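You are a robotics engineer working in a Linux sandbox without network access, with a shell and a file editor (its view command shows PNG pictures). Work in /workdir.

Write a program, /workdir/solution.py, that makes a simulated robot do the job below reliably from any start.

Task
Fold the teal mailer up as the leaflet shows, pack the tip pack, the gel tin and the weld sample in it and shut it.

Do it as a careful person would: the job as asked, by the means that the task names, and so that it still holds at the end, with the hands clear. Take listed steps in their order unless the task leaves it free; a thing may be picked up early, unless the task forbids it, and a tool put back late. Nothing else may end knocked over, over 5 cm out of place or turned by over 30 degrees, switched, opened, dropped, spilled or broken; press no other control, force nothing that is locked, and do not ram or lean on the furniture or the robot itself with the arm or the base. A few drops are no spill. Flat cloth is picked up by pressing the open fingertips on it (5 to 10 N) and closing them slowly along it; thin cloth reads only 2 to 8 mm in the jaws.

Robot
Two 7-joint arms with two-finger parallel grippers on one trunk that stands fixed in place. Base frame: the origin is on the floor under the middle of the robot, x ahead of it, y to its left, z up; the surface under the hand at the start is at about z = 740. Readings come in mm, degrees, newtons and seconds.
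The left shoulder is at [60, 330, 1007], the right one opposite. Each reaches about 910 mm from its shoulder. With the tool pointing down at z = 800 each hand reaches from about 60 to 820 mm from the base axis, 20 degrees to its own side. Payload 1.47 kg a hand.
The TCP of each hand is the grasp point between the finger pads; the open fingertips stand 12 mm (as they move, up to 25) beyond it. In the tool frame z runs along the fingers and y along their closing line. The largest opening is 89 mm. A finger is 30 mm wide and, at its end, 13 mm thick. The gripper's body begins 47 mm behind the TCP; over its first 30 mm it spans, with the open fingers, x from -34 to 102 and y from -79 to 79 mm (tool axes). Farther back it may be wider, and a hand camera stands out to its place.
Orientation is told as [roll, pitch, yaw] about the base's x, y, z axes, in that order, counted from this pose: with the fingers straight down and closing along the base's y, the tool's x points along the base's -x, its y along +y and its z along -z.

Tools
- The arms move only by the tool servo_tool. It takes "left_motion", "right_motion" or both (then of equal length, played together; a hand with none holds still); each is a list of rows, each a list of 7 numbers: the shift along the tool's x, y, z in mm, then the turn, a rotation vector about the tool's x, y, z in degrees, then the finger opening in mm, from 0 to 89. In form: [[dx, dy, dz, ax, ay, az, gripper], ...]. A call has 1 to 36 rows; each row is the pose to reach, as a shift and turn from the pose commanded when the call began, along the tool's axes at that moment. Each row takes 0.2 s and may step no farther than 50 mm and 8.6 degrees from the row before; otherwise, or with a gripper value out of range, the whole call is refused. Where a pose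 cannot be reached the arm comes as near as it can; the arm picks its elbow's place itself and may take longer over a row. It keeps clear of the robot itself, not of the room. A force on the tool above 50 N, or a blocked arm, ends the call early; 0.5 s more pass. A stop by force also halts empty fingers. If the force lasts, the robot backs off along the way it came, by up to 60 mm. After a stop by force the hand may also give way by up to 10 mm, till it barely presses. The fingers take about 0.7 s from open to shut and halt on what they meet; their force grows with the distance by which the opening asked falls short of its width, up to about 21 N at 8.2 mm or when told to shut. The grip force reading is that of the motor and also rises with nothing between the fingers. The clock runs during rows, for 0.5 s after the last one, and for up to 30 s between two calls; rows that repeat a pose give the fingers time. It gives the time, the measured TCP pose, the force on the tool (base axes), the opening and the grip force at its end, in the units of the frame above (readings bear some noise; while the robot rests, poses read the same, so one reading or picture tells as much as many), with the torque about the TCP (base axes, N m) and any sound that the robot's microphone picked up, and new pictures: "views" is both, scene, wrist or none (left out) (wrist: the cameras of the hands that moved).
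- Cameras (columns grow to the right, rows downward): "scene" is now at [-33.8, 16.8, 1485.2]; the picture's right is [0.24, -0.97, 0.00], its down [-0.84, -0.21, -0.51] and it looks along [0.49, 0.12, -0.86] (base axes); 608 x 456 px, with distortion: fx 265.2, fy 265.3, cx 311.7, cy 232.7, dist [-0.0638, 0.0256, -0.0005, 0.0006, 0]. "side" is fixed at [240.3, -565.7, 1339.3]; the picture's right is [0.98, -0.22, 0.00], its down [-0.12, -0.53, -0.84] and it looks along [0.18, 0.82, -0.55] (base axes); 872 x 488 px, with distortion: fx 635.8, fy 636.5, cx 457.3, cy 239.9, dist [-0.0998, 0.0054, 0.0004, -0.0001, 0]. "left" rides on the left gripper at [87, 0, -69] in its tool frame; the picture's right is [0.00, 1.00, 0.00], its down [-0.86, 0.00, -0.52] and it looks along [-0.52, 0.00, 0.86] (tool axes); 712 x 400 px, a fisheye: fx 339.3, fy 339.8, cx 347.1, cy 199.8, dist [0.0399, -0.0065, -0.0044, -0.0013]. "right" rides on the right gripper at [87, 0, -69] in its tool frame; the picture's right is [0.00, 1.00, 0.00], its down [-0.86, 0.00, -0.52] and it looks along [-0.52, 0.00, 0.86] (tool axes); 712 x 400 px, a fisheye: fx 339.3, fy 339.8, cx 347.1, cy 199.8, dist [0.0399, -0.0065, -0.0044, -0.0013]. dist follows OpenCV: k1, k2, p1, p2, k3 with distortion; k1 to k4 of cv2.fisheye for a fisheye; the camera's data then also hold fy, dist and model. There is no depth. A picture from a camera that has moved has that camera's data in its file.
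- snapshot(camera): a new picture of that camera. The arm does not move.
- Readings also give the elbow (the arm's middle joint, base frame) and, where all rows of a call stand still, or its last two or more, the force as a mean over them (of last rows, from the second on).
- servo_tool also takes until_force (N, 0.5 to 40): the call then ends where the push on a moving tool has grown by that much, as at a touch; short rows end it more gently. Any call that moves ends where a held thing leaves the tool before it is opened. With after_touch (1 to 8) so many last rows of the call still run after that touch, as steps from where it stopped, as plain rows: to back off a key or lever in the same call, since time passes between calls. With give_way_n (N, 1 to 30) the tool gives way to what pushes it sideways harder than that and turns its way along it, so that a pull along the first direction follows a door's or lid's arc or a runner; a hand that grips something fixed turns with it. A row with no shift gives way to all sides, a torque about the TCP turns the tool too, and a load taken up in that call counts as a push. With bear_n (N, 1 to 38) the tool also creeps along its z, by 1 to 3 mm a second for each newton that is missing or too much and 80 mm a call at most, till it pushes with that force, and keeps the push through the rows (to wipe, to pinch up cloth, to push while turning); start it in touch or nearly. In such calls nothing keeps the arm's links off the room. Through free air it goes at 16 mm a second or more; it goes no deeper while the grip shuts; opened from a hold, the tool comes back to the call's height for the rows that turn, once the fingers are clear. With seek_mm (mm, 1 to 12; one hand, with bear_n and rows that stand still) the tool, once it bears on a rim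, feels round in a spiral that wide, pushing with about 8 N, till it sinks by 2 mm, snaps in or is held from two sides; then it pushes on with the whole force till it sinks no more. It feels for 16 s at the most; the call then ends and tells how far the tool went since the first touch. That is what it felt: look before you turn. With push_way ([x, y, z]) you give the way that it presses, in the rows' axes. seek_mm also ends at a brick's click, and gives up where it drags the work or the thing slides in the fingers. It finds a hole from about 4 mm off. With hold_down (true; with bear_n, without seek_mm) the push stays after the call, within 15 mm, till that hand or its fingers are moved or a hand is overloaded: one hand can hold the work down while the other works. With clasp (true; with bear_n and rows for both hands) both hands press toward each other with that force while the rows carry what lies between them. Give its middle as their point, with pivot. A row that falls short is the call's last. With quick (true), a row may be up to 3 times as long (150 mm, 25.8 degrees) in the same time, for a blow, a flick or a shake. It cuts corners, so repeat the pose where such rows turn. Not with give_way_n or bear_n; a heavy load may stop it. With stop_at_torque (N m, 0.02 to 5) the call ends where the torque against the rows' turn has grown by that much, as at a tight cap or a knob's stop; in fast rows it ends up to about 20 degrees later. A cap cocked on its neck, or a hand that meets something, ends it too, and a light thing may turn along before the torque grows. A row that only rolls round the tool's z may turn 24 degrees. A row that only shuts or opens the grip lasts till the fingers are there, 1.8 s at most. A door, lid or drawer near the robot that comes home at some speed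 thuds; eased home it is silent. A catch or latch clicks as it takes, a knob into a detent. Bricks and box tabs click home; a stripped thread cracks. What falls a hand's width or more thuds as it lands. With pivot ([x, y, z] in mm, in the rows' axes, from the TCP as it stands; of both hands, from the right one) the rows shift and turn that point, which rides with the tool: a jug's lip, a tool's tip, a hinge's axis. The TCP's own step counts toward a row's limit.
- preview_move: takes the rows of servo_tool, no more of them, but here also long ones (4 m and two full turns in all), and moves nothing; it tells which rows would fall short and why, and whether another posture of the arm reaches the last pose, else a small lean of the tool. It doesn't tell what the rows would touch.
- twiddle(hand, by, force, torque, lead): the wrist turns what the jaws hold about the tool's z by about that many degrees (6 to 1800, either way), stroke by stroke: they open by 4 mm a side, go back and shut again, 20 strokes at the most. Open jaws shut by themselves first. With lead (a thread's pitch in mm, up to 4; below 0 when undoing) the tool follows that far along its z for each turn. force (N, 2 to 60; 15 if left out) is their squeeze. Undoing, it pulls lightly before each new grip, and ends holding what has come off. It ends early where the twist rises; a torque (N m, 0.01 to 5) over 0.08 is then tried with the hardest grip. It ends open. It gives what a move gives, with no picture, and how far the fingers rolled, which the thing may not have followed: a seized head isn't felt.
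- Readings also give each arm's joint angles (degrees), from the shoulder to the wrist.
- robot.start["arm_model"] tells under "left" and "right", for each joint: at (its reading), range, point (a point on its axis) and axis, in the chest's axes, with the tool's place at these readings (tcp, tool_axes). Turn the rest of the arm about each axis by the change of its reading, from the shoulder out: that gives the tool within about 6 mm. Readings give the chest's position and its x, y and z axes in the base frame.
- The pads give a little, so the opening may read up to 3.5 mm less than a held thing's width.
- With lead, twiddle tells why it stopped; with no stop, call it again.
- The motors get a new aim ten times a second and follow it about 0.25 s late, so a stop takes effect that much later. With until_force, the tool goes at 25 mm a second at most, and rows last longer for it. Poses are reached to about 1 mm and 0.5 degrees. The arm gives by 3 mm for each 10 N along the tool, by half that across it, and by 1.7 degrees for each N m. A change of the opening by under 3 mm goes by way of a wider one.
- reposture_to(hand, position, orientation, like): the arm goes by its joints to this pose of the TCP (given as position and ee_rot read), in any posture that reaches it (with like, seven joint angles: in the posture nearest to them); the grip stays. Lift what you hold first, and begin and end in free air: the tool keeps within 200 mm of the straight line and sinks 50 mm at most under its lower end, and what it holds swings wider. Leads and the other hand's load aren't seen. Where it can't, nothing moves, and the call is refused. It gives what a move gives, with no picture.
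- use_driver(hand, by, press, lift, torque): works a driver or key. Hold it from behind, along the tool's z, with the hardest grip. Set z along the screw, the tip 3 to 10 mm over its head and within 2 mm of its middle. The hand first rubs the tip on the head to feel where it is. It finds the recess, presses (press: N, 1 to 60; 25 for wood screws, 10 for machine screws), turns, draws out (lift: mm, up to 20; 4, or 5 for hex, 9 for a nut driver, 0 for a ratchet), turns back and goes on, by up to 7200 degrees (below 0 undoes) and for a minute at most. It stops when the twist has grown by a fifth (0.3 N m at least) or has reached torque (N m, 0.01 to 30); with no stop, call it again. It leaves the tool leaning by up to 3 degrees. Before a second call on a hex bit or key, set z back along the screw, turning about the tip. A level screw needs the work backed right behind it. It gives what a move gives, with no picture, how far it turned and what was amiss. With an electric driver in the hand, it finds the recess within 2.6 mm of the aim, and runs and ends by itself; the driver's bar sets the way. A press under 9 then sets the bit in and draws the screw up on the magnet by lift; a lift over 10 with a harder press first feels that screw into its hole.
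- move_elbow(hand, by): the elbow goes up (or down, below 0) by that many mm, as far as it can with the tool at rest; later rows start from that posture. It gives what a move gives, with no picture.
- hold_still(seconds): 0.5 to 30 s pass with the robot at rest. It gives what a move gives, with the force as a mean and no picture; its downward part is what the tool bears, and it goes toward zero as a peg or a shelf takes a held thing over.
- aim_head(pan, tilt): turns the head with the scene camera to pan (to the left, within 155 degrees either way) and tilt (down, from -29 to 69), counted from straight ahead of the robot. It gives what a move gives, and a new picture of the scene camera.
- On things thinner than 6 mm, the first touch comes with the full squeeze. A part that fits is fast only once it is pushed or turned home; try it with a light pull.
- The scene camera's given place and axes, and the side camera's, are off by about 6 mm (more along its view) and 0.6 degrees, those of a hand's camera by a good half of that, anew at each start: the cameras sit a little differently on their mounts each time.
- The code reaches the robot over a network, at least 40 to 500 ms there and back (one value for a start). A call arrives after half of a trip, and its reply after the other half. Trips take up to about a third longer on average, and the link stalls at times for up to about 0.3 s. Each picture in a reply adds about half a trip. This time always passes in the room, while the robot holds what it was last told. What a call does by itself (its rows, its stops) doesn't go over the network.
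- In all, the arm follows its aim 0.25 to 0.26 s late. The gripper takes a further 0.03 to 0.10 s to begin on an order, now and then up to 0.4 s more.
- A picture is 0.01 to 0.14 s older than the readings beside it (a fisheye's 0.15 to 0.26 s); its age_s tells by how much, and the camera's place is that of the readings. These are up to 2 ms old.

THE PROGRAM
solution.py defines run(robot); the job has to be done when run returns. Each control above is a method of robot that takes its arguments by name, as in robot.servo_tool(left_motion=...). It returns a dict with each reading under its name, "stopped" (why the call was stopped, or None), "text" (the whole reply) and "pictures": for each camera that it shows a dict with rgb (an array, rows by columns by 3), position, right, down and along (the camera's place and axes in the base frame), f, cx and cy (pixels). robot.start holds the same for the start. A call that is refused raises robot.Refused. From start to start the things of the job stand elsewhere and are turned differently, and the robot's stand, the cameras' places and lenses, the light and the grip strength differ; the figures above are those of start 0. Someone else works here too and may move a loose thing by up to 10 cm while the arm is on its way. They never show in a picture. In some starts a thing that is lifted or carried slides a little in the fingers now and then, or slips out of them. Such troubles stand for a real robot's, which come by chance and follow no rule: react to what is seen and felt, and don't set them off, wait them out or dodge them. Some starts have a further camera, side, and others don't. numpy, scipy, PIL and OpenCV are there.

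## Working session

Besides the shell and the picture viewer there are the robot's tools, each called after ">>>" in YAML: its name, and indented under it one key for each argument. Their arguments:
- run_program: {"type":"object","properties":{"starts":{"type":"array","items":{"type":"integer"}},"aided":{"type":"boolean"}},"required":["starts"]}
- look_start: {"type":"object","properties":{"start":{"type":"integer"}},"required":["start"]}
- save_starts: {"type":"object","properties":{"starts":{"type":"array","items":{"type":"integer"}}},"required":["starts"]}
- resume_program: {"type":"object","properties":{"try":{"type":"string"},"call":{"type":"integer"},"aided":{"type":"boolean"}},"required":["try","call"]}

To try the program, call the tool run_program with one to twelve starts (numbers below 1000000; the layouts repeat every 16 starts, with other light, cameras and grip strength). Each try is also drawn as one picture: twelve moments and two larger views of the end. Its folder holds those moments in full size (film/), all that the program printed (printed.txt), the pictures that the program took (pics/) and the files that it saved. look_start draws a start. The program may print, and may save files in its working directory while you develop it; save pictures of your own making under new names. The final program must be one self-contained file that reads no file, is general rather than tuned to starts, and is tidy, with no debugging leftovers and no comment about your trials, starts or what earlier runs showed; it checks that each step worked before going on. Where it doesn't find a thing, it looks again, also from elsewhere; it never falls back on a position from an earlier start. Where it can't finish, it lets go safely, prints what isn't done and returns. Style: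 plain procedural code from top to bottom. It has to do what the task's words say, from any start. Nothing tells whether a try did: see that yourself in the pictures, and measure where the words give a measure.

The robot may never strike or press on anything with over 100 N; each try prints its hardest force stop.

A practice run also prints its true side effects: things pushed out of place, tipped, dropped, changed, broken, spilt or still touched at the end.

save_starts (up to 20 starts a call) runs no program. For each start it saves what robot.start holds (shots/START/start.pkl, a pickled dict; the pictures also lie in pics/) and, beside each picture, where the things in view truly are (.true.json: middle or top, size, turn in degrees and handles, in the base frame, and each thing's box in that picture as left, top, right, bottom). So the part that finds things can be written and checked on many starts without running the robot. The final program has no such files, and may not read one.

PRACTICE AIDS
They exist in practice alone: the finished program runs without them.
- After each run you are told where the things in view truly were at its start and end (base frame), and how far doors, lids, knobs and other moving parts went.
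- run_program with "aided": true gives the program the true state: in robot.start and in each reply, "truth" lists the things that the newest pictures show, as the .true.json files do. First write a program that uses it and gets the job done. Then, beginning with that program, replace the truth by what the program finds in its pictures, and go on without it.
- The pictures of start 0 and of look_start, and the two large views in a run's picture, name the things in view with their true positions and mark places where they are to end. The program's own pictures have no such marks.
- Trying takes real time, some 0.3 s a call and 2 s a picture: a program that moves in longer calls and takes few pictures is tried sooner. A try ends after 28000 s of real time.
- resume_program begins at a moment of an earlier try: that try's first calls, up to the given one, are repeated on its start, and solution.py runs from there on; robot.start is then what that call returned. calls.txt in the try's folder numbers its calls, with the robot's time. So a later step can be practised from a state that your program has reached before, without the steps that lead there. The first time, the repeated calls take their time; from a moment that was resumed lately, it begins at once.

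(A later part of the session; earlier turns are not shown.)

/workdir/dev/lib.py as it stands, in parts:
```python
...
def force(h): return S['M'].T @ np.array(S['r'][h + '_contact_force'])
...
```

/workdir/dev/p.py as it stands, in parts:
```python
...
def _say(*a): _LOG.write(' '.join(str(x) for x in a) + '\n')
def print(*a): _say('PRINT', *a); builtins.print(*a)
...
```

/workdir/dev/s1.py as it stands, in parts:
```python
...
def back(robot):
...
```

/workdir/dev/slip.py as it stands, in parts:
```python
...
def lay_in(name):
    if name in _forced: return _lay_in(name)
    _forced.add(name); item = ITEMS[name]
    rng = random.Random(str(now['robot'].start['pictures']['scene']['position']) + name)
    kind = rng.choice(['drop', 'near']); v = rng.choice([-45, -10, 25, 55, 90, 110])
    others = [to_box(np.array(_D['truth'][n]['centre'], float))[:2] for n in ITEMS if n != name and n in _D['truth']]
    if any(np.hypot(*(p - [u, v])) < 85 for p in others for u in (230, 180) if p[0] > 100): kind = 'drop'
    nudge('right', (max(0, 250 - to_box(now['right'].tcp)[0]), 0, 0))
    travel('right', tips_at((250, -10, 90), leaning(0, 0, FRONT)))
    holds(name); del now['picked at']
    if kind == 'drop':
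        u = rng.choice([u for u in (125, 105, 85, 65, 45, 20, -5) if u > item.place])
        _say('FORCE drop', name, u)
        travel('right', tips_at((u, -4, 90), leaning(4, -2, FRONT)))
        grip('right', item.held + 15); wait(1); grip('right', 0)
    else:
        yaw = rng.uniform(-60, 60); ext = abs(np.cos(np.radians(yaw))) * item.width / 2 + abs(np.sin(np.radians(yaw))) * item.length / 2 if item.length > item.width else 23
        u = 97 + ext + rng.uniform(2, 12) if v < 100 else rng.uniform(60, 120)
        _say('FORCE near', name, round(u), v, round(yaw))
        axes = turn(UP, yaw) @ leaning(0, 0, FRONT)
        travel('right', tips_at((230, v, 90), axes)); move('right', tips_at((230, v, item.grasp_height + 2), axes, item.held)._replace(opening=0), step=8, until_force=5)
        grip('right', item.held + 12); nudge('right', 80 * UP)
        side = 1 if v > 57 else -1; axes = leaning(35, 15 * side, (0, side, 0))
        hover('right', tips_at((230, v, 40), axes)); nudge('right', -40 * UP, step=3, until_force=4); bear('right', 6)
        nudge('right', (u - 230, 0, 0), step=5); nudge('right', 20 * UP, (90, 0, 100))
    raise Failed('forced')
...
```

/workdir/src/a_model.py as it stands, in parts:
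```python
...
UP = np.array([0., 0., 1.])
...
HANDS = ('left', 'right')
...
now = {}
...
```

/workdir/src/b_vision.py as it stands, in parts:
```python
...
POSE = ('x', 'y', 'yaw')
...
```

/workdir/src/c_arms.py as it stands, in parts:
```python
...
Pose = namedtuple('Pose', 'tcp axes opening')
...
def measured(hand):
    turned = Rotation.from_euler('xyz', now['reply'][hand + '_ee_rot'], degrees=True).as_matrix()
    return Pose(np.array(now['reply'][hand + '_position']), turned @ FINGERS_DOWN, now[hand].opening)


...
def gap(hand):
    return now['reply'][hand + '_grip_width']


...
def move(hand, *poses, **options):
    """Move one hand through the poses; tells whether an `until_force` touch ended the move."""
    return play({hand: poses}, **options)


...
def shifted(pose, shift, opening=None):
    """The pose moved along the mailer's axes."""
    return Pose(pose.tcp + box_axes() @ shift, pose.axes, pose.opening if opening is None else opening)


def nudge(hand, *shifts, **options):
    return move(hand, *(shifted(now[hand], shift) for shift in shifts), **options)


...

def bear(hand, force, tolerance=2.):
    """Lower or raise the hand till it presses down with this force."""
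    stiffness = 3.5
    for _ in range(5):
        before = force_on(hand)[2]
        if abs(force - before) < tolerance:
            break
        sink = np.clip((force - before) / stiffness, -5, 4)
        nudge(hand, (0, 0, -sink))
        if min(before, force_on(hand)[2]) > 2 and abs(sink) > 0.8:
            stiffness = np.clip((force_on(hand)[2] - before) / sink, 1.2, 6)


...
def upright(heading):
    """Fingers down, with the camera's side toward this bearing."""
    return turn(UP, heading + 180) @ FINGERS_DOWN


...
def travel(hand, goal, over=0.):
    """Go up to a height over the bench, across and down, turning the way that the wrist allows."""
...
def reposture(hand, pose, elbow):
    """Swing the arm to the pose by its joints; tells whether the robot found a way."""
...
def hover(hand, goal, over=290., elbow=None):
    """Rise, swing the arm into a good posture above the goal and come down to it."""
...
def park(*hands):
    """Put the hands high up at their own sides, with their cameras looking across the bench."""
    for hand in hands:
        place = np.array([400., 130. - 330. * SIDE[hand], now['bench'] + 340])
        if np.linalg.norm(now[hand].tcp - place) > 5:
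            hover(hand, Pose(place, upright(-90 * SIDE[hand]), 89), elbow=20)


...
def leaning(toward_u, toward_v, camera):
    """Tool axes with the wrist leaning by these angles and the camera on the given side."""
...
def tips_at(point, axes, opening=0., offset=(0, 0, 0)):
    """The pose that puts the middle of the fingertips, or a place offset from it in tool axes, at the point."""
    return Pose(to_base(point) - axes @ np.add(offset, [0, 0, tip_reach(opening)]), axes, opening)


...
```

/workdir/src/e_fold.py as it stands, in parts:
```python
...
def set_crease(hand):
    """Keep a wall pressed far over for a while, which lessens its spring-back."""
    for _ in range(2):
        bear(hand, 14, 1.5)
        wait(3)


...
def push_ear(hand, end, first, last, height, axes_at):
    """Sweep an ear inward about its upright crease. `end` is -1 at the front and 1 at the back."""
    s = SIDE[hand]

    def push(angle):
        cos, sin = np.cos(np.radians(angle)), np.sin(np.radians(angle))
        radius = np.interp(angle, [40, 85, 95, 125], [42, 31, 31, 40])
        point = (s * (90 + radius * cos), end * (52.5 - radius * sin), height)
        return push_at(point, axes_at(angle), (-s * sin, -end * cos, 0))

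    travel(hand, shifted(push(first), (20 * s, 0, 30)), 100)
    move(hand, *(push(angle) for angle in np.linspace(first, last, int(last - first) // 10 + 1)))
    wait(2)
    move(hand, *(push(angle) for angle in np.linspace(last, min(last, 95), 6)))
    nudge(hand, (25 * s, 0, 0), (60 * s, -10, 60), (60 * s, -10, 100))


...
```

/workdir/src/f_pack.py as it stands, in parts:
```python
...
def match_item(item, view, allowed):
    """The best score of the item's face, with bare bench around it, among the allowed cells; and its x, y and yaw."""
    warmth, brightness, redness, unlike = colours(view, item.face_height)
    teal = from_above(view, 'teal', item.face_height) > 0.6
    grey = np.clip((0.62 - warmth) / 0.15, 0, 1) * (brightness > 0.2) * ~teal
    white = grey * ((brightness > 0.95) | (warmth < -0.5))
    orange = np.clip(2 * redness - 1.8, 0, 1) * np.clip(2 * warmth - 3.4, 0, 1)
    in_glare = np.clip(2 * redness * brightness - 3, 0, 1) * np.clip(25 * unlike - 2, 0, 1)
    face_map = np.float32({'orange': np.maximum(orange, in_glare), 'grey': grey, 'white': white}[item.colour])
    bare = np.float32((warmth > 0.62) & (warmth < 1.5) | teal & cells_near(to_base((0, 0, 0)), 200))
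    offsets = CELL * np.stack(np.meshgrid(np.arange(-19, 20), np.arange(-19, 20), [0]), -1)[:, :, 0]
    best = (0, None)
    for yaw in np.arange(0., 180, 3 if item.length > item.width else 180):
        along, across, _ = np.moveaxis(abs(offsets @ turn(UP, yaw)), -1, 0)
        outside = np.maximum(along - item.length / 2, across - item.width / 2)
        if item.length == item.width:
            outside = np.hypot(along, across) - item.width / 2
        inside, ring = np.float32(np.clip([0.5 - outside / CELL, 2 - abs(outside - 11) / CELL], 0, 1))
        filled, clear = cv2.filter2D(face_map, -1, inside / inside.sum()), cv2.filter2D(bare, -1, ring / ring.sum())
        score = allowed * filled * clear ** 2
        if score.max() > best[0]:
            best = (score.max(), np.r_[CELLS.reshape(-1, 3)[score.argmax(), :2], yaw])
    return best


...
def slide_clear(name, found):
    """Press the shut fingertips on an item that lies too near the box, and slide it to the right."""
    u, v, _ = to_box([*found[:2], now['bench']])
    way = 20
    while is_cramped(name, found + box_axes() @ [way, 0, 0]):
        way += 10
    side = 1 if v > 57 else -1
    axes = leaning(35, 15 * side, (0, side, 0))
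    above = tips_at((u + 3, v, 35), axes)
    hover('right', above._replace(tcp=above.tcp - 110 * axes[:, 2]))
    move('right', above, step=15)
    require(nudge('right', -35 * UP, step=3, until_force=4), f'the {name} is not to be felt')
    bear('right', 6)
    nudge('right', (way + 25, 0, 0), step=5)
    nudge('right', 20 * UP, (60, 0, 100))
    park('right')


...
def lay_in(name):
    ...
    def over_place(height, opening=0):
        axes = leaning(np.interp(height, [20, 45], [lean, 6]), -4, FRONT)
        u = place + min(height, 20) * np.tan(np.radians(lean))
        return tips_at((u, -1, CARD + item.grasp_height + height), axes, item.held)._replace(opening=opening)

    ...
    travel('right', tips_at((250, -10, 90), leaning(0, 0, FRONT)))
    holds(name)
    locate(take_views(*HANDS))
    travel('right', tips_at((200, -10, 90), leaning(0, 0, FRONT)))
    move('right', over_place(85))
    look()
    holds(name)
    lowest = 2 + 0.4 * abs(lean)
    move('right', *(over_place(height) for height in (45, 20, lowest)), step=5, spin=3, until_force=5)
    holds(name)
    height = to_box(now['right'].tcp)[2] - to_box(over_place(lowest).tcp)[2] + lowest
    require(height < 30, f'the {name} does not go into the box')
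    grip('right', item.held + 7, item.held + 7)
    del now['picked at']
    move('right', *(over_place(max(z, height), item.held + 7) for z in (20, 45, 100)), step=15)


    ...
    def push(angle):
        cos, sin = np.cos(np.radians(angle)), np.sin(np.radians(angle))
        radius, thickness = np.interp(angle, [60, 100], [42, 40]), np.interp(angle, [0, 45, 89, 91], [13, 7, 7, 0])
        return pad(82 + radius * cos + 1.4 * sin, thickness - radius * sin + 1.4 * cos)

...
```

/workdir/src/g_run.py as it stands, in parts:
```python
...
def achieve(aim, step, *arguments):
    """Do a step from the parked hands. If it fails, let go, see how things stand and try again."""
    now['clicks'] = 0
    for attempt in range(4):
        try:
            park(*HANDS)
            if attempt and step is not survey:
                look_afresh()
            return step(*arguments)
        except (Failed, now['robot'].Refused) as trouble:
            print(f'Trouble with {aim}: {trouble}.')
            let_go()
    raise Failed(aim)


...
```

```bash
cd /workdir && python3 - <<'EOF'
def sub(p,a,b):
    s=open(p).read(); assert s.count(a)==1,(p,a,s.count(a)); open(p,'w').write(s.replace(a,b))
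sub('src/f_pack.py',"np.clip(2 * redness * brightness - 3, 0, 1) * np.clip(25 * unlike - 2, 0, 1)","np.clip(2 * redness * brightness - 3.4, 0, 1) * np.clip(25 * unlike - 2.4, 0, 1)")
sub('src/c_arms.py','''def bear(hand, force, tolerance=2.):
    """Lower or raise the hand till it presses down with this force."""''','''def bear(hand, force, tolerance=2., lowest=-np.inf):
    """Lower or raise the hand till it presses down with this force, or till its TCP has sunk to the lowest height."""''')
sub('src/c_arms.py',"if abs(force - before) < tolerance:","if abs(force - before) < tolerance or measured(hand).tcp[2] < lowest:")
sub('src/e_fold.py','''    """Keep a wall pressed far over for a while, which lessens its spring-back."""
    for _ in range(2):
        bear(hand, 14, 1.5)''','''    """Keep a wall pressed far over for a while, which lessens its spring-back. Any lower, its ears would bend back."""
    for _ in range(2):
        bear(hand, 14, 1.5, tips_at((0, 0, 24), now[hand].axes).tcp[2])''')
sub('src/e_fold.py',"travel(hand, shifted(push(first), (20 * s, 0, 30)), 100)","travel(hand, shifted(push(first), (20 * s, end * max(0, -first - 30), 30)), 100)")
sub('src/f_pack.py',"    move('right', *(over_place(height) for height in (45, 20, lowest)), step=5, spin=3, until_force=5)\n","    if move('right', *(over_place(height) for height in (45, 20, lowest)), step=5, spin=3, until_force=5):\n        nudge('right', 3 * UP)\n")
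sub('src/g_run.py',"for attempt in range(4):","for attempt in range(5):")
EOF
cat > dev/air.py <<'EOF'

def run(robot):
    now.update(robot=robot, reply=robot.start, mailer=dict.fromkeys(POSE, 0.), bench=790., clicks=0, locked=set(), tried=set())
    for hand in HANDS:
        now[hand] = Pose(None, None, min(89., gap(hand))); now[hand] = measured(hand)
    J = lambda h: np.round(now['reply'][h + '_joint angles']).astype(int).tolist()
    now['mailer'].update(x=385, y=260, yaw=-103)
    park(*HANDS)
    for u, v, way in ((134, -45, 20), (120, 30, 70), (110, 100, 60)):
        for lean, fore, elbow in ((35, 15, 25), (35, 15, 50), (35, 5, 50), (30, 15, 65)):
            side = 1 if v > 57 else -1
            axes = leaning(lean, fore * side, (0, side, 0))
            above = tips_at((u + 3, v, 35), axes)
            try:
                hover('right', above._replace(tcp=above.tcp - 110 * axes[:, 2]), elbow=elbow); a = J('right')
                move('right', above, step=15); b = J('right')
                nudge('right', (way + 25, 0, 0), step=15); c = J('right')
                nudge('right', 20 * UP, (60, 0, 100)); d = J('right')
                park('right')
                print(u, v, lean, fore, elbow, a, b, c, d)
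            except Failed as e:
                print(u, v, lean, fore, elbow, 'FAIL', e, J('right'))
                now['right'] = measured('right'); reposture('right', Pose(np.array([400., -200, 1100]), upright(-90), 89), 20)
EOF
./mk air.py; (time python3 tmp/tin3.py) 2>&1 | awk 'NR<=11 || /scene|over/' | awk 'NR<=11 || $0 !~ /0\.1[5-9] *\]/' | head -40
```

```text
scene 128
[[0.0, 0.0, 0.0], [0.65, 1.0, 0.0], [0.89, 3.0, 0.03], [0.96, 5.1, 0.08], [0.98, 99.0, 0.09]]
over 183
[[0.43, 0.0, 0.01], [0.52, 0.0, 0.02], [0.89, 1.41, 0.09], [0.95, 6.32, 0.19], [0.96, 9.22, 0.26]]
right 173
[[0.0, 0.0, 0.0], [0.0, 2.0, 0.01], [0.3, 14.87, 0.09], [0.82, 99.0, 0.21], [0.94, 99.0, 0.3]]
left 1
[[0.4, 24.33, 0.22], [0.4, 24.33, 0.22], [0.4, 24.33, 0.22], [0.4, 24.33, 0.22], [0.4, 24.33, 0.22]]
inbox 212
[[0.0, 99.0, 0.0], [0.0, 99.0, 0.0], [0.0, 99.0, 0.03], [0.0, 99.0, 0.19], [0.0, 99.0, 0.3]]
('066_start100/v0880_spo', 'right') [ 0.48 12.17  0.18] [ 309. -330.    0.]
('066_start100/v0939_spo', 'over') [0.71 6.32 0.13] [ 348. -438.    0.]
('066_start100/v0941_spo', 'over') [0.55 6.32 0.23] [ 306. -339.    0.]
('066_start100/v0944_spo', 'over') [0.52 9.22 0.14] [ 315. -339.    0.]
('066_start100/v0947_spo', 'over') [0.71 6.32 0.12] [ 351. -435.    0.]
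('066_start100/v0950_spo', 'over') [0.58 6.32 0.2 ] [ 306. -339.    0.]
('066_start100/v0955_spo', 'over') [0.72 6.32 0.12] [ 354. -435.    0.]
('066_start100/v0958_spo', 'over') [0.55 6.32 0.2 ] [ 309. -339.    0.]
('066_start104/v0904_spo', 'scene') [0.72 6.71 0.09] [597. -54.   0.]
('067_start104/v1076_spo', 'scene') [0.59 5.   0.07] [492.   0.   0.]
('067_start104/v1086_spo', 'over') [0.54 5.   0.07] [ 264. -171.    0.]
('067_start104/v1089_spo', 'over') [0.58 2.   0.05] [ 279. -171.    0.]
('067_start104/v1091_spo', 'over') [0.46 3.16 0.14] [477. -36.   0.]
('067_start116/v1069_spo', 'over') [0.46 6.08 0.14] [ 330. -366.    0.]
('067_start116/v1154_spo', 'over') [0.5  6.32 0.14] [ 432. -354.    0.]
('067_start124/v1315_spo', 'over') [0.94 1.   0.26] [ 126. -480.    0.]
('069_start134/v0988_spo', 'scene') [0.87 6.32 0.07] [501.   9.   0.]
('069_start134/v1058_spo', 'scene') [0.87 6.32 0.07] [501.   9.   0.]
('070_start145/v1140_spo', 'over') [0.9  1.41 0.24] [ 273. -303.    0.]
('070_start145/v1143_spo', 'over') [0.88 1.41 0.24] [ 294. -279.    0.]
('070_start145/v1145_spo', 'over') [0.76 4.12 0.22] [ 297. -291.    0.]
('070_start147/v1068_spo', 'scene') [ 0. 99.  0.] [588. 270.   0.]
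('070_start148/v1202_spo', 'over') [0.72 6.32 0.09] [ 288. -438.    0.]
('070_start148/v1206_spo', 'over') [0.47 9.22 0.14] [ 339. -366.    0.]
('072_start144/v1219_spo', 'over') [0.59 1.41 0.12] [ 375. -174.    0.]
('072_start144/v1261_spo', 'over') [0.59 1.41 0.11] [ 375. -174.    0.]
('072_start144/v1308_spo', 'over') [0.56 1.41 0.12] [ 372. -177.    0.]
('072_start148/v0959_spo', 'over') [0.71 6.32 0.09] [ 321. -354.    0.]
('072_start150/v1318_spo', 'over') [0.49 2.   0.07] [ 309. -375.    0.]
('072_start154/v1217_spo', 'over') [0.86 0.   0.25] [ 282. -282.    0.]
```

>>> run_program:
  starts: [150]

```text
start 150: the program ran to its end; ended at 261 s after 114 calls; force stops 0; side effects: none; picture: runs/073_start150/film.png
truly, at the start (base frame, mm): teal mailer middle [356.0, 191.0, 741.0], turned -87.0 degrees; tip pack middle [318.0, -100.0, 748.0], turned 40.0 degrees; teal mailer inside top [360.0, 192.0, 743.0], turned -87.0 degrees; gel tin middle [546.0, 7.0, 749.0], turned -179.0 degrees; weld sample middle [474.0, -100.0, 749.0], turned 172.0 degrees; teal mailer right inner wall middle [365.0, 5.0, 741.0], turned to -0.0 degrees (shut 90.0, open 0.0); teal mailer right wall top middle [364.0, 37.0, 741.0], turned to -0.0 degrees (shut 90.0, open 0.0); teal mailer left outer wall middle [349.0, 314.0, 741.0], turned to -0.0 degrees (shut 90.0, open 0.0); teal mailer left back ear middle [429.0, 308.0, 741.0], turned to 0.0 degrees (shut 90.0, open 0.0); teal mailer left wall top middle [348.0, 346.0, 741.0], turned to -0.0 degrees (shut 90.0, open 0.0); teal mailer right back ear middle [440.0, 83.0, 741.0], turned to 0.0 degrees (shut 90.0, open 0.0); teal mailer right outer wall middle [362.0, 69.0, 741.0], turned to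 -0.0 degrees (shut 90.0, open 0.0); teal mailer left front ear middle [271.0, 300.0, 741.0], turned to -0.0 degrees (shut 90.0, open 0.0); teal mailer left inner wall middle [346.0, 378.0, 741.0], turned to -0.0 degrees (shut 90.0, open 0.0); teal mailer back wall middle [436.0, 196.0, 741.0], turned to -0.0 degrees (shut 90.0, open 0.0); teal mailer front wall middle [275.0, 187.0, 741.0], turned to 0.0 degrees (shut 90.0, open 0.0)
truly, at the end (base frame, mm): teal mailer middle [356.0, 191.0, 741.0], turned -87.0 degrees; tip pack middle [318.0, -100.0, 748.0], turned 40.0 degrees; teal mailer inside top [360.0, 192.0, 743.0], turned -87.0 degrees; gel tin middle [546.0, 7.0, 749.0], turned -179.0 degrees; weld sample middle [474.0, -100.0, 749.0], turned 172.0 degrees; practice torch middle [417.0, 670.0, 801.0], turned -90.0 degrees; teal mailer left inner wall middle [346.0, 378.0, 741.0], turned to -0.0 degrees (shut 90.0, open 0.0); teal mailer left wall top middle [348.0, 346.0, 741.0], turned to -0.0 degrees (shut 90.0, open 0.0); teal mailer left outer wall middle [349.0, 314.0, 741.0], turned to -0.0 degrees (shut 90.0, open 0.0); teal mailer left back ear middle [429.0, 308.0, 741.0], turned to 0.0 degrees (shut 90.0, open 0.0); teal mailer left lid wing middle [510.0, 303.0, 741.0], turned to 0.0 degrees (shut 90.0, open 0.0); teal mailer left front ear middle [271.0, 300.0, 741.0], turned to -0.0 degrees (shut 90.0, open 0.0); teal mailer right inner wall middle [365.0, 5.0, 741.0], turned to -0.0 degrees (shut 90.0, open 0.0)
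truly, parts that move: teal mailer right inner wall turns from 90 (shut) to 0 (open) degrees: -0 at the start, -0 to -0 on the way, -0 at the end; teal mailer right wall top turns from 90 (shut) to 0 (open) degrees: -0 at the start, -0 to -0 on the way, -0 at the end; teal mailer left outer wall turns from 90 (shut) to 0 (open) degrees: -0 at the start, -0 to -0 on the way, -0 at the end; teal mailer left back ear turns from 90 (shut) to 0 (open) degrees: 0 at the start, 0 to 0 on the way, 0 at the end; teal mailer left wall top turns from 90 (shut) to 0 (open) degrees: -0 at the start, -0 to -0 on the way, -0 at the end; teal mailer right back ear turns from 90 (shut) to 0 (open) degrees: 0 at the start, 0 to 0 on the way, 0 at the end; teal mailer right outer wall turns from 90 (shut) to 0 (open) degrees: -0 at the start, -0 to -0 on the way, -0 at the end; teal mailer left front ear turns from 90 (shut) to 0 (open) degrees: -0 at the start, -0 to -0 on the way, -0 at the end
134 -45 35 15 25 [-84, 19, 140, 152, -65, 12, -48] [-110, -14, 164, 126, -126, -5, 21] [-116, -8, 171, 132, -146, -4, 38] [8, -17, 38, 137, -140, -24, 32]
134 -45 35 15 50 [-50, 44, 113, 150, -86, 39, -39] [-19, 41, 79, 136, -107, 33, -24] [-31, 37, 85, 144, -109, 29, -22] [-66, 49, 121, 156, -80, 37, -49]
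134 -45 35 5 50 [-56, 40, 110, 149, -71, 26, -58] [-14, 32, 67, 134, -96, 12, -33] [-26, 26, 72, 141, -101, 7, -28] [-70, 46, 119, 156, -66, 28, -65]
134 -45 30 15 65 [-36, 59, 110, 144, -87, 61, -42] [-20, 60, 87, 135, -104, 54, -36] [-30, 58, 91, 144, -105, 52, -35] [-51, 64, 117, 152, -84, 60, -49]
120 30 35 15 25 [-77, 14, 124, 147, -49, 7, -72] [-3, 27, 51, 127, -98, 11, -30] [-23, 15, 61, 138, -123, 0, -7] [-29, -21, 51, 141, -113, -37, -9]
120 30 35 15 50 [-53, 34, 104, 143, -79, 25, -52] [-16, 39, 68, 128, -102, 23, -35] [-40, 29, 78, 143, -110, 12, -28] [-82, 46, 120, 157, -70, 27, -70]
120 30 35 5 50 [-55, 33, 100, 143, -54, 18, -79] [-3, 27, 47, 130, -66, 1, -64] [-31, 19, 63, 147, -67, -7, -70] [-79, 50, 114, 155, -58, 29, -86]
120 30 30 15 65 [-40, 55, 104, 138, -85, 52, -52] [-22, 58, 82, 128, -101, 46, -46] [-44, 56, 89, 145, -102, 42, -46] [-68, 62, 116, 153, -78, 50, -65]
110 100 35 15 25 [-34, 29, 74, 121, 10, 34, 35] [-11, 39, 56, 117, 4, 21, 39] [-32, 35, 68, 132, 8, 20, 31] [-70, 29, 102, 136, 10, 36, 32]
110 100 35 15 50 [-39, 39, 80, 121, -8, 33, 48] [-16, 45, 61, 118, -13, 20, 51] [-36, 42, 71, 132, -13, 20, 45] [-67, 40, 100, 136, -10, 36, 46]
110 100 35 5 50 [-44, 42, 87, 128, -34, 27, 71] [-17, 45, 61, 121, -40, 14, 77] [-38, 42, 71, 135, -41, 12, 72] [-68, 47, 101, 140, -35, 31, 67]
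110 100 30 15 65 [-34, 41, 79, 115, -16, 41, 56] [-15, 48, 62, 113, -22, 29, 60] [-35, 43, 72, 128, -21, 27, 54] [-62, 41, 98, 132, -16, 42, 53]
```

```bash
cd /workdir && python3 - <<'EOF'
def sub(p,a,b):
    s=open(p).read(); assert s.count(a)==1,(p,a,s.count(a)); open(p,'w').write(s.replace(a,b))
sub('src/f_pack.py',"hover('right', above._replace(tcp=above.tcp - 110 * axes[:, 2]))","hover('right', above._replace(tcp=above.tcp - 110 * axes[:, 2]), elbow=50)")
EOF
cat > dev/one.py <<'EOF'

import random
_F = {}
_forced_lay_in = lay_in
def lay_in(name):
    if not _F:
        rng = random.Random(str(now['robot'].start['left_position']) + str(now['robot'].start['pictures']['scene']['position']))
        _F.update(item=rng.choice(['gel tin', 'gel tin', 'tip pack', 'weld sample', None])); _say('PLAN', _F)
    return (_forced_lay_in if _F['item'] == name else _lay_in)(name)
EOF
sed -i "s/rng.choice(\['drop', 'near'\])/rng.choice(['drop', 'near', 'near'])/" dev/slip.py; ./mk p.py slip.py one.py; awk 'length>120' src/*.py
```

```text
(no output)
```

>>> run_program:
  starts: [144,150,151,152,154,120,116,146,153,135,149,126]
  aided: true

```text
start 144: the program ran to its end; ended at 1573 s after 774 calls; force stops 0; side effects: none; picture: runs/074_start144/film.png
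truly, at the start (base frame, mm): teal mailer middle [403.0, 233.0, 741.0], turned -86.0 degrees; tip pack middle [325.0, -50.0, 748.0], turned 165.0 degrees; teal mailer inside top [407.0, 234.0, 743.0], turned -86.0 degrees; gel tin middle [529.0, 3.0, 749.0], turned -124.0 degrees; weld sample middle [588.0, -79.0, 749.0], turned 147.0 degrees; teal mailer left back ear middle [474.0, 351.0, 741.0], turned to 0.0 degrees (shut 90.0, open 0.0); teal mailer left wall top middle [392.0, 388.0, 741.0], turned to -0.0 degrees (shut 90.0, open 0.0); teal mailer left outer wall middle [394.0, 356.0, 741.0], turned to -0.0 degrees (shut 90.0, open 0.0); teal mailer left inner wall middle [389.0, 419.0, 741.0], turned to -0.0 degrees (shut 90.0, open 0.0); teal mailer left lid wing middle [555.0, 348.0, 741.0], turned to 0.0 degrees (shut 90.0, open 0.0); teal mailer left front ear middle [316.0, 340.0, 741.0], turned to -0.0 degrees (shut 90.0, open 0.0); teal mailer back wall middle [483.0, 239.0, 741.0], turned to -0.0 degrees (shut 90.0, open 0.0); teal mailer right inner wall middle [416.0, 48.0, 741.0], turned to -0.0 degrees (shut 90.0, open 0.0); teal mailer lid middle [562.0, 245.0, 741.0], turned to -0.0 degrees (shut 90.0, open 0.0); teal mailer front wall middle [323.0, 228.0, 741.0], turned to 0.0 degrees (shut 90.0, open 0.0); teal mailer right wall top middle [414.0, 79.0, 741.0], turned to -0.0 degrees (shut 90.0, open 0.0)
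truly, at the end (base frame, mm): teal mailer middle [385.0, 228.0, 741.0], turned -108.0 degrees; tip pack middle [398.0, 269.0, 751.0], turned 161.0 degrees; teal mailer inside top [389.0, 227.0, 743.0], turned -108.0 degrees; gel tin middle [372.0, 189.0, 752.0], turned -43.0 degrees; weld sample middle [384.0, 230.0, 752.0], turned 162.0 degrees; teal mailer left wall top middle [413.0, 314.0, 800.0], turned to 81.7 degrees (shut 90.0, open 0.0); practice torch middle [417.0, 670.0, 801.0], turned -90.0 degrees; teal mailer left front ear middle [385.0, 323.0, 770.0], turned to 89.4 degrees (shut 90.0, open 0.0); teal mailer left outer wall middle [415.0, 317.0, 771.0], turned to 89.6 degrees (shut 90.0, open 0.0); teal mailer left lid wing middle [412.0, 305.0, 776.0], turned to 90.4 degrees (shut 90.0, open 0.0); teal mailer left inner wall middle [412.0, 310.0, 772.0], turned to 97.5 degrees (shut 90.0, open 0.0); teal mailer left back ear middle [440.0, 305.0, 769.0], turned to 89.5 degrees (shut 90.0, open 0.0); teal mailer lid middle [385.0, 228.0, 797.0], turned to 91.3 degrees (shut 90.0, open 0.0); teal mailer front wall middle [335.0, 244.0, 770.0], turned to 88.0 degrees (shut 90.0, open 0.0); teal mailer tuck flap middle [339.0, 243.0, 769.0], turned to 88.2 degrees (shut 90.0, open 0.0); teal mailer back wall middle [434.0, 212.0, 771.0], turned to 91.3 degrees (shut 90.0, open 0.0)
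truly, parts that move: teal mailer left back ear turns from 90 (shut) to 0 (open) degrees: 0 at the start, -24.7 to 144.3 on the way, 89.5 at the end; teal mailer left wall top turns from 90 (shut) to 0 (open) degrees: -0 at the start, -0 to 93.2 on the way, 81.7 at the end; teal mailer left outer wall turns from 90 (shut) to 0 (open) degrees: -0 at the start, -0 to 90.8 on the way, 89.6 at the end; teal mailer left inner wall turns from 90 (shut) to 0 (open) degrees: -0 at the start, -11.4 to 111.9 on the way, 97.5 at the end; teal mailer left lid wing turns from 90 (shut) to 0 (open) degrees: 0 at the start, 0 to 158.8 on the way, 90.4 at the end; teal mailer left front ear turns from 90 (shut) to 0 (open) degrees: -0 at the start, -38.7 to 154 on the way, 89.4 at the end; teal mailer back wall turns from 90 (shut) to 0 (open) degrees: -0 at the start, -0 to 146.8 on the way, 91.3 at the end; teal mailer right inner wall turns from 90 (shut) to 0 (open) degrees: -0 at the start, -2.8 to 110.8 on the way, 92 at the end
Trouble with packing the gel tin: the gel tin is not in the fingers.
The mailer is folded, packed and shut.

start 150: the program ran to its end; ended at 1314 s after 740 calls; force stops 0; side effects: none; picture: runs/074_start150/film.png
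truly, at the start (base frame, mm): teal mailer middle [356.0, 191.0, 741.0], turned -87.0 degrees; tip pack middle [318.0, -100.0, 748.0], turned 40.0 degrees; teal mailer inside top [360.0, 192.0, 743.0], turned -87.0 degrees; gel tin middle [546.0, 7.0, 749.0], turned -179.0 degrees; weld sample middle [474.0, -100.0, 749.0], turned 172.0 degrees; teal mailer right inner wall middle [365.0, 5.0, 741.0], turned to -0.0 degrees (shut 90.0, open 0.0); teal mailer right wall top middle [364.0, 37.0, 741.0], turned to -0.0 degrees (shut 90.0, open 0.0); teal mailer left outer wall middle [349.0, 314.0, 741.0], turned to -0.0 degrees (shut 90.0, open 0.0); teal mailer left back ear middle [429.0, 308.0, 741.0], turned to 0.0 degrees (shut 90.0, open 0.0); teal mailer left wall top middle [348.0, 346.0, 741.0], turned to -0.0 degrees (shut 90.0, open 0.0); teal mailer right back ear middle [440.0, 83.0, 741.0], turned to 0.0 degrees (shut 90.0, open 0.0); teal mailer right outer wall middle [362.0, 69.0, 741.0], turned to -0.0 degrees (shut 90.0, open 0.0); teal mailer left front ear middle [271.0, 300.0, 741.0], turned to -0.0 degrees (shut 90.0, open 0.0); teal mailer left inner wall middle [346.0, 378.0, 741.0], turned to -0.0 degrees (shut 90.0, open 0.0); teal mailer back wall middle [436.0, 196.0, 741.0], turned to -0.0 degrees (shut 90.0, open 0.0); teal mailer front wall middle [275.0, 187.0, 741.0], turned to 0.0 degrees (shut 90.0, open 0.0)
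truly, at the end (base frame, mm): teal mailer middle [392.0, 268.0, 741.0], turned -102.0 degrees; tip pack middle [400.0, 310.0, 751.0], turned 167.0 degrees; teal mailer inside top [396.0, 267.0, 743.0], turned -102.0 degrees; gel tin middle [385.0, 228.0, 752.0], turned -114.0 degrees; weld sample middle [382.0, 227.0, 770.0], turned 167.0 degrees; teal mailer tuck flap middle [453.0, 255.0, 924.0], turned to 1.0 degrees (shut 90.0, open 0.0); teal mailer left lid wing middle [472.0, 356.0, 849.0], turned to 0.1 degrees (shut 90.0, open 0.0); teal mailer left wall top middle [411.0, 356.0, 800.0], turned to 78.2 degrees (shut 90.0, open 0.0); teal mailer lid middle [450.0, 255.0, 849.0], turned to 2.9 degrees (shut 90.0, open 0.0); teal mailer left outer wall middle [412.0, 360.0, 771.0], turned to 89.6 degrees (shut 90.0, open 0.0); teal mailer left front ear middle [382.0, 363.0, 770.0], turned to 89.4 degrees (shut 90.0, open 0.0); teal mailer left inner wall middle [411.0, 353.0, 773.0], turned to 100.9 degrees (shut 90.0, open 0.0); teal mailer left back ear middle [442.0, 349.0, 771.0], turned to 89.4 degrees (shut 90.0, open 0.0); practice torch middle [417.0, 670.0, 801.0], turned -90.0 degrees; teal mailer front wall middle [341.0, 280.0, 770.0], turned to 87.8 degrees (shut 90.0, open 0.0); teal mailer back wall middle [445.0, 257.0, 771.0], turned to 84.5 degrees (shut 90.0, open 0.0)
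truly, parts that move: teal mailer right inner wall turns from 90 (shut) to 0 (open) degrees: -0 at the start, -11.1 to 113.9 on the way, 92.4 at the end; teal mailer right wall top turns from 90 (shut) to 0 (open) degrees: -0 at the start, -0.6 to 93.8 on the way, 86.9 at the end; teal mailer left outer wall turns from 90 (shut) to 0 (open) degrees: -0 at the start, -0.1 to 90.5 on the way, 89.6 at the end; teal mailer left back ear turns from 90 (shut) to 0 (open) degrees: 0 at the start, -21.7 to 143.8 on the way, 89.4 at the end; teal mailer left wall top turns from 90 (shut) to 0 (open) degrees: -0 at the start, -0 to 84.7 on the way, 78.2 at the end; teal mailer right back ear turns from 90 (shut) to 0 (open) degrees: 0 at the start, -21.7 to 143.5 on the way, 89.4 at the end; teal mailer right outer wall turns from 90 (shut) to 0 (open) degrees: -0 at the start, -0.1 to 90.5 on the way, 89.5 at the end; teal mailer left front ear turns from 90 (shut) to 0 (open) degrees: -0 at the start, -35.7 to 154.8 on the way, 89.4 at the end
Trouble with packing the weld sample: forced.
Trouble with packing the weld sample: the weld sample has moved.
Trouble with packing the weld sample: the weld sample has moved.
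Trouble with packing the weld sample: the weld sample has moved.
Trouble with packing the weld sample: the weld sample has moved.
Not done: packing the weld sample, and whatever comes after it.

start 151: the program ran to its end; ended at 2082 s after 958 calls; force stops 0; side effects: none; picture: runs/074_start151/film.png
truly, at the start (base frame, mm): teal mailer middle [548.0, 218.0, 741.0], turned 52.0 degrees; tip pack middle [649.0, -30.0, 748.0], turned -74.0 degrees; teal mailer inside top [545.0, 220.0, 743.0], turned 52.0 degrees; gel tin middle [398.0, -109.0, 749.0], turned -41.0 degrees; weld sample middle [563.0, -55.0, 749.0], turned -126.0 degrees; teal mailer left lid wing middle [359.0, 236.0, 741.0], turned to 0.0 degrees (shut 90.0, open 0.0); teal mailer lid middle [423.0, 317.0, 741.0], turned to -0.0 degrees (shut 90.0, open 0.0); teal mailer left back ear middle [416.0, 179.0, 741.0], turned to 0.0 degrees (shut 90.0, open 0.0); teal mailer back wall middle [485.0, 268.0, 741.0], turned to -0.0 degrees (shut 90.0, open 0.0); teal mailer tuck flap middle [364.0, 364.0, 741.0], turned to -0.0 degrees (shut 90.0, open 0.0); teal mailer left inner wall middle [432.0, 72.0, 741.0], turned to -0.0 degrees (shut 90.0, open 0.0); teal mailer left outer wall middle [472.0, 122.0, 741.0], turned to -0.0 degrees (shut 90.0, open 0.0); teal mailer right lid wing middle [487.0, 398.0, 741.0], turned to 0.0 degrees (shut 90.0, open 0.0); teal mailer left wall top middle [452.0, 96.0, 741.0], turned to -0.0 degrees (shut 90.0, open 0.0); teal mailer right back ear middle [556.0, 355.0, 741.0], turned to 0.0 degrees (shut 90.0, open 0.0); teal mailer left front ear middle [540.0, 80.0, 741.0], turned to -0.0 degrees (shut 90.0, open 0.0)
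truly, at the end (base frame, mm): teal mailer middle [424.0, 267.0, 741.0], turned -102.0 degrees; tip pack middle [436.0, 309.0, 751.0], turned -13.0 degrees; teal mailer inside top [428.0, 266.0, 743.0], turned -102.0 degrees; gel tin middle [417.0, 226.0, 752.0], turned 24.0 degrees; weld sample middle [424.0, 268.0, 752.0], turned -12.0 degrees; teal mailer left wall top middle [443.0, 355.0, 800.0], turned to 81.4 degrees (shut 90.0, open 0.0); teal mailer left front ear middle [413.0, 361.0, 770.0], turned to 89.4 degrees (shut 90.0, open 0.0); teal mailer left lid wing middle [442.0, 346.0, 776.0], turned to 91.4 degrees (shut 90.0, open 0.0); teal mailer left outer wall middle [443.0, 358.0, 771.0], turned to 89.6 degrees (shut 90.0, open 0.0); teal mailer left inner wall middle [442.0, 351.0, 772.0], turned to 97.8 degrees (shut 90.0, open 0.0); practice torch middle [467.0, 670.0, 801.0], turned -90.0 degrees; teal mailer left back ear middle [470.0, 349.0, 769.0], turned to 89.5 degrees (shut 90.0, open 0.0); teal mailer lid middle [425.0, 267.0, 797.0], turned to 91.3 degrees (shut 90.0, open 0.0); teal mailer front wall middle [373.0, 277.0, 770.0], turned to 87.7 degrees (shut 90.0, open 0.0); teal mailer tuck flap middle [376.0, 277.0, 769.0], turned to 88.2 degrees (shut 90.0, open 0.0); teal mailer back wall middle [474.0, 257.0, 771.0], turned to 91.3 degrees (shut 90.0, open 0.0)
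truly, parts that move: teal mailer left lid wing turns from 90 (shut) to 0 (open) degrees: 0 at the start, 0 to 159.7 on the way, 91.4 at the end; teal mailer lid turns from 90 (shut) to 0 (open) degrees: -0 at the start, -1.3 to 91.3 on the way, 91.3 at the end; teal mailer left back ear turns from 90 (shut) to 0 (open) degrees: 0 at the start, -23.9 to 144.7 on the way, 89.5 at the end; teal mailer back wall turns from 90 (shut) to 0 (open) degrees: -0 at the start, -0.1 to 146.4 on the way, 91.3 at the end; teal mailer tuck flap turns from 90 (shut) to 0 (open) degrees: -0 at the start, -0 to 117.5 on the way, 88.2 at the end; teal mailer left inner wall turns from 90 (shut) to 0 (open) degrees: -0 at the start, -3.3 to 116.9 on the way, 97.8 at the end; teal mailer left outer wall turns from 90 (shut) to 0 (open) degrees: -0 at the start, -0.1 to 90.5 on the way, 89.6 at the end; teal mailer right lid wing turns from 90 (shut) to 0 (open) degrees: 0 at the start, 0 to 161.1 on the way, 91.9 at the end
Trouble with packing the weld sample: forced.
Trouble with packing the weld sample: the weld sample lies too near the box.
The mailer is folded, packed and shut.

start 152: the program ran to its end; ended at 1693 s after 892 calls; force stops 0; side effects: none; picture: runs/074_start152/film.png
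truly, at the start (base frame, mm): teal mailer middle [325.0, 281.0, 741.0], turned -91.0 degrees; tip pack middle [623.0, 97.0, 748.0], turned 41.0 degrees; teal mailer inside top [329.0, 281.0, 743.0], turned -91.0 degrees; gel tin middle [642.0, -60.0, 749.0], turned -179.0 degrees; weld sample middle [447.0, -34.0, 749.0], turned -133.0 degrees; teal mailer left back ear middle [405.0, 392.0, 741.0], turned to 0.0 degrees (shut 90.0, open 0.0); teal mailer left outer wall middle [326.0, 403.0, 741.0], turned to -0.0 degrees (shut 90.0, open 0.0); teal mailer left wall top middle [326.0, 436.0, 741.0], turned to -0.0 degrees (shut 90.0, open 0.0); teal mailer back wall middle [405.0, 280.0, 741.0], turned to -0.0 degrees (shut 90.0, open 0.0); teal mailer left lid wing middle [486.0, 382.0, 741.0], turned to 0.0 degrees (shut 90.0, open 0.0); teal mailer left inner wall middle [327.0, 467.0, 741.0], turned to -0.0 degrees (shut 90.0, open 0.0); teal mailer lid middle [484.0, 279.0, 741.0], turned to -0.0 degrees (shut 90.0, open 0.0); teal mailer left front ear middle [247.0, 394.0, 741.0], turned to -0.0 degrees (shut 90.0, open 0.0); teal mailer front wall middle [244.0, 282.0, 741.0], turned to -0.0 degrees (shut 90.0, open 0.0); teal mailer tuck flap middle [559.0, 278.0, 741.0], turned to -0.0 degrees (shut 90.0, open 0.0); teal mailer right back ear middle [403.0, 167.0, 741.0], turned to 0.0 degrees (shut 90.0, open 0.0)
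truly, at the end (base frame, mm): teal mailer middle [377.0, 271.0, 741.0], turned -104.0 degrees; tip pack middle [386.0, 313.0, 751.0], turned 164.0 degrees; teal mailer inside top [381.0, 270.0, 743.0], turned -104.0 degrees; gel tin middle [368.0, 231.0, 752.0], turned -19.0 degrees; weld sample middle [380.0, 272.0, 752.0], turned -15.0 degrees; teal mailer left wall top middle [399.0, 358.0, 800.0], turned to 81.9 degrees (shut 90.0, open 0.0); teal mailer left lid wing middle [398.0, 350.0, 776.0], turned to 91.9 degrees (shut 90.0, open 0.0); teal mailer left outer wall middle [400.0, 362.0, 771.0], turned to 89.6 degrees (shut 90.0, open 0.0); teal mailer left front ear middle [369.0, 366.0, 771.0], turned to 89.4 degrees (shut 90.0, open 0.0); teal mailer left inner wall middle [398.0, 355.0, 772.0], turned to 97.3 degrees (shut 90.0, open 0.0); teal mailer left back ear middle [427.0, 351.0, 769.0], turned to 89.5 degrees (shut 90.0, open 0.0); practice torch middle [416.0, 670.0, 801.0], turned -90.0 degrees; teal mailer lid middle [377.0, 271.0, 797.0], turned to 91.3 degrees (shut 90.0, open 0.0); teal mailer front wall middle [325.0, 284.0, 770.0], turned to 86.0 degrees (shut 90.0, open 0.0); teal mailer tuck flap middle [329.0, 283.0, 769.0], turned to 88.1 degrees (shut 90.0, open 0.0); teal mailer back wall middle [426.0, 258.0, 771.0], turned to 91.3 degrees (shut 90.0, open 0.0)
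truly, parts that move: teal mailer left back ear turns from 90 (shut) to 0 (open) degrees: 0 at the start, -25.4 to 145.5 on the way, 89.5 at the end; teal mailer left outer wall turns from 90 (shut) to 0 (open) degrees: -0 at the start, -0.1 to 90.7 on the way, 89.6 at the end; teal mailer left wall top turns from 90 (shut) to 0 (open) degrees: -0 at the start, -0.1 to 91.4 on the way, 81.9 at the end; teal mailer back wall turns from 90 (shut) to 0 (open) degrees: -0 at the start, -0 to 147 on the way, 91.3 at the end; teal mailer left lid wing turns from 90 (shut) to 0 (open) degrees: 0 at the start, 0 to 162.9 on the way, 91.9 at the end; teal mailer left inner wall turns from 90 (shut) to 0 (open) degrees: -0 at the start, -6.7 to 114.7 on the way, 97.3 at the end; teal mailer lid turns from 90 (shut) to 0 (open) degrees: -0 at the start, -1.4 to 91.3 on the way, 91.3 at the end; teal mailer left front ear turns from 90 (shut) to 0 (open) degrees: -0 at the start, -37 to 153.2 on the way, 89.4 at the end
Trouble with packing the gel tin: forced.
Trouble with packing the gel tin: the gel tin lies too near the box.
Trouble with packing the gel tin: the gel tin lies too near the box.
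The mailer is folded, packed and shut.

start 154: the program ran to its end; ended at 1727 s after 934 calls; force stops 0; side effects: none; picture: runs/074_start154/film.png
truly, at the start (base frame, mm): teal mailer middle [325.0, 155.0, 741.0], turned -68.0 degrees; tip pack middle [324.0, -168.0, 748.0], turned 170.0 degrees; teal mailer inside top [329.0, 157.0, 743.0], turned -68.0 degrees; gel tin middle [426.0, -144.0, 749.0], turned 2.0 degrees; weld sample middle [534.0, -118.0, 749.0], turned -175.0 degrees; teal mailer right inner wall middle [394.0, -18.0, 741.0], turned to -0.0 degrees (shut 90.0, open 0.0); teal mailer back wall middle [400.0, 185.0, 741.0], turned to -0.0 degrees (shut 90.0, open 0.0); teal mailer lid middle [473.0, 214.0, 741.0], turned to -0.0 degrees (shut 90.0, open 0.0); teal mailer left back ear middle [357.0, 289.0, 741.0], turned to 0.0 degrees (shut 90.0, open 0.0); teal mailer left lid wing middle [435.0, 310.0, 741.0], turned to 0.0 degrees (shut 90.0, open 0.0); teal mailer right wall top middle [382.0, 11.0, 741.0], turned to -0.0 degrees (shut 90.0, open 0.0); teal mailer tuck flap middle [543.0, 242.0, 741.0], turned to -0.0 degrees (shut 90.0, open 0.0); teal mailer right back ear middle [440.0, 80.0, 741.0], turned to 0.0 degrees (shut 90.0, open 0.0); teal mailer right lid wing middle [511.0, 119.0, 741.0], turned to 0.0 degrees (shut 90.0, open 0.0); teal mailer left outer wall middle [279.0, 269.0, 741.0], turned to -0.0 degrees (shut 90.0, open 0.0); teal mailer right outer wall middle [370.0, 41.0, 741.0], turned to -0.0 degrees (shut 90.0, open 0.0)
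truly, at the end (base frame, mm): teal mailer middle [349.0, 198.0, 741.0], turned -120.0 degrees; tip pack middle [371.0, 236.0, 751.0], turned 149.0 degrees; teal mailer inside top [353.0, 196.0, 743.0], turned -120.0 degrees; gel tin middle [327.0, 163.0, 752.0], turned -6.0 degrees; weld sample middle [349.0, 200.0, 752.0], turned -30.0 degrees; practice torch middle [366.0, 570.0, 801.0], turned -90.0 degrees; teal mailer left wall top middle [394.0, 277.0, 800.0], turned to 78.4 degrees (shut 90.0, open 0.0); teal mailer left front ear middle [365.0, 293.0, 771.0], turned to 89.4 degrees (shut 90.0, open 0.0); teal mailer left outer wall middle [395.0, 280.0, 771.0], turned to 89.6 degrees (shut 90.0, open 0.0); teal mailer left lid wing middle [390.0, 269.0, 776.0], turned to 89.9 degrees (shut 90.0, open 0.0); teal mailer left inner wall middle [392.0, 273.0, 773.0], turned to 100.7 degrees (shut 90.0, open 0.0); teal mailer left back ear middle [418.0, 263.0, 769.0], turned to 89.5 degrees (shut 90.0, open 0.0); teal mailer lid middle [349.0, 198.0, 797.0], turned to 91.3 degrees (shut 90.0, open 0.0); teal mailer front wall middle [301.0, 225.0, 770.0], turned to 83.6 degrees (shut 90.0, open 0.0); teal mailer tuck flap middle [306.0, 222.0, 769.0], turned to 88.1 degrees (shut 90.0, open 0.0); teal mailer back wall middle [393.0, 173.0, 771.0], turned to 91.3 degrees (shut 90.0, open 0.0)
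truly, parts that move: teal mailer right inner wall turns from 90 (shut) to 0 (open) degrees: -0 at the start, -8.8 to 117.9 on the way, 98.4 at the end; teal mailer back wall turns from 90 (shut) to 0 (open) degrees: -0 at the start, -0 to 146.5 on the way, 91.3 at the end; teal mailer lid turns from 90 (shut) to 0 (open) degrees: -0 at the start, -0.2 to 91.3 on the way, 91.3 at the end; teal mailer left back ear turns from 90 (shut) to 0 (open) degrees: 0 at the start, -23.7 to 143.2 on the way, 89.5 at the end; teal mailer left lid wing turns from 90 (shut) to 0 (open) degrees: 0 at the start, 0 to 158.5 on the way, 89.9 at the end; teal mailer right wall top turns from 90 (shut) to 0 (open) degrees: -0 at the start, -0.5 to 91 on the way, 80.8 at the end; teal mailer tuck flap turns from 90 (shut) to 0 (open) degrees: -0 at the start, -2.1 to 110.6 on the way, 88.1 at the end; teal mailer right back ear turns from 90 (shut) to 0 (open) degrees: 0 at the start, -23.7 to 141.7 on the way, 89.5 at the end
Trouble with packing the gel tin: forced.
Trouble with packing the gel tin: the gel tin is not in the fingers.
Trouble with packing the gel tin: the gel tin is not in the fingers.
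Trouble with packing the gel tin: the gel tin has moved.
The mailer is folded, packed and shut.

start 120: the program ran to its end; ended at 1541 s after 819 calls; force stops 0; side effects: none; picture: runs/074_start120/film.png
truly, at the start (base frame, mm): teal mailer middle [325.0, 281.0, 741.0], turned -91.0 degrees; tip pack middle [623.0, 97.0, 748.0], turned 41.0 degrees; teal mailer inside top [329.0, 281.0, 743.0], turned -91.0 degrees; gel tin middle [642.0, -60.0, 749.0], turned -180.0 degrees; weld sample middle [447.0, -34.0, 749.0], turned -133.0 degrees; teal mailer left lid wing middle [486.0, 382.0, 741.0], turned to 0.0 degrees (shut 90.0, open 0.0); teal mailer lid middle [484.0, 279.0, 741.0], turned to -0.0 degrees (shut 90.0, open 0.0); teal mailer left back ear middle [405.0, 392.0, 741.0], turned to 0.0 degrees (shut 90.0, open 0.0); teal mailer back wall middle [405.0, 280.0, 741.0], turned to -0.0 degrees (shut 90.0, open 0.0); teal mailer tuck flap middle [559.0, 278.0, 741.0], turned to -0.0 degrees (shut 90.0, open 0.0); teal mailer left outer wall middle [326.0, 403.0, 741.0], turned to -0.0 degrees (shut 90.0, open 0.0); teal mailer left wall top middle [327.0, 435.0, 741.0], turned to -0.0 degrees (shut 90.0, open 0.0); teal mailer right lid wing middle [483.0, 176.0, 741.0], turned to 0.0 degrees (shut 90.0, open 0.0); teal mailer right back ear middle [403.0, 167.0, 741.0], turned to 0.0 degrees (shut 90.0, open 0.0); teal mailer left inner wall middle [327.0, 467.0, 741.0], turned to -0.0 degrees (shut 90.0, open 0.0); teal mailer left front ear middle [247.0, 394.0, 741.0], turned to -0.0 degrees (shut 90.0, open 0.0)
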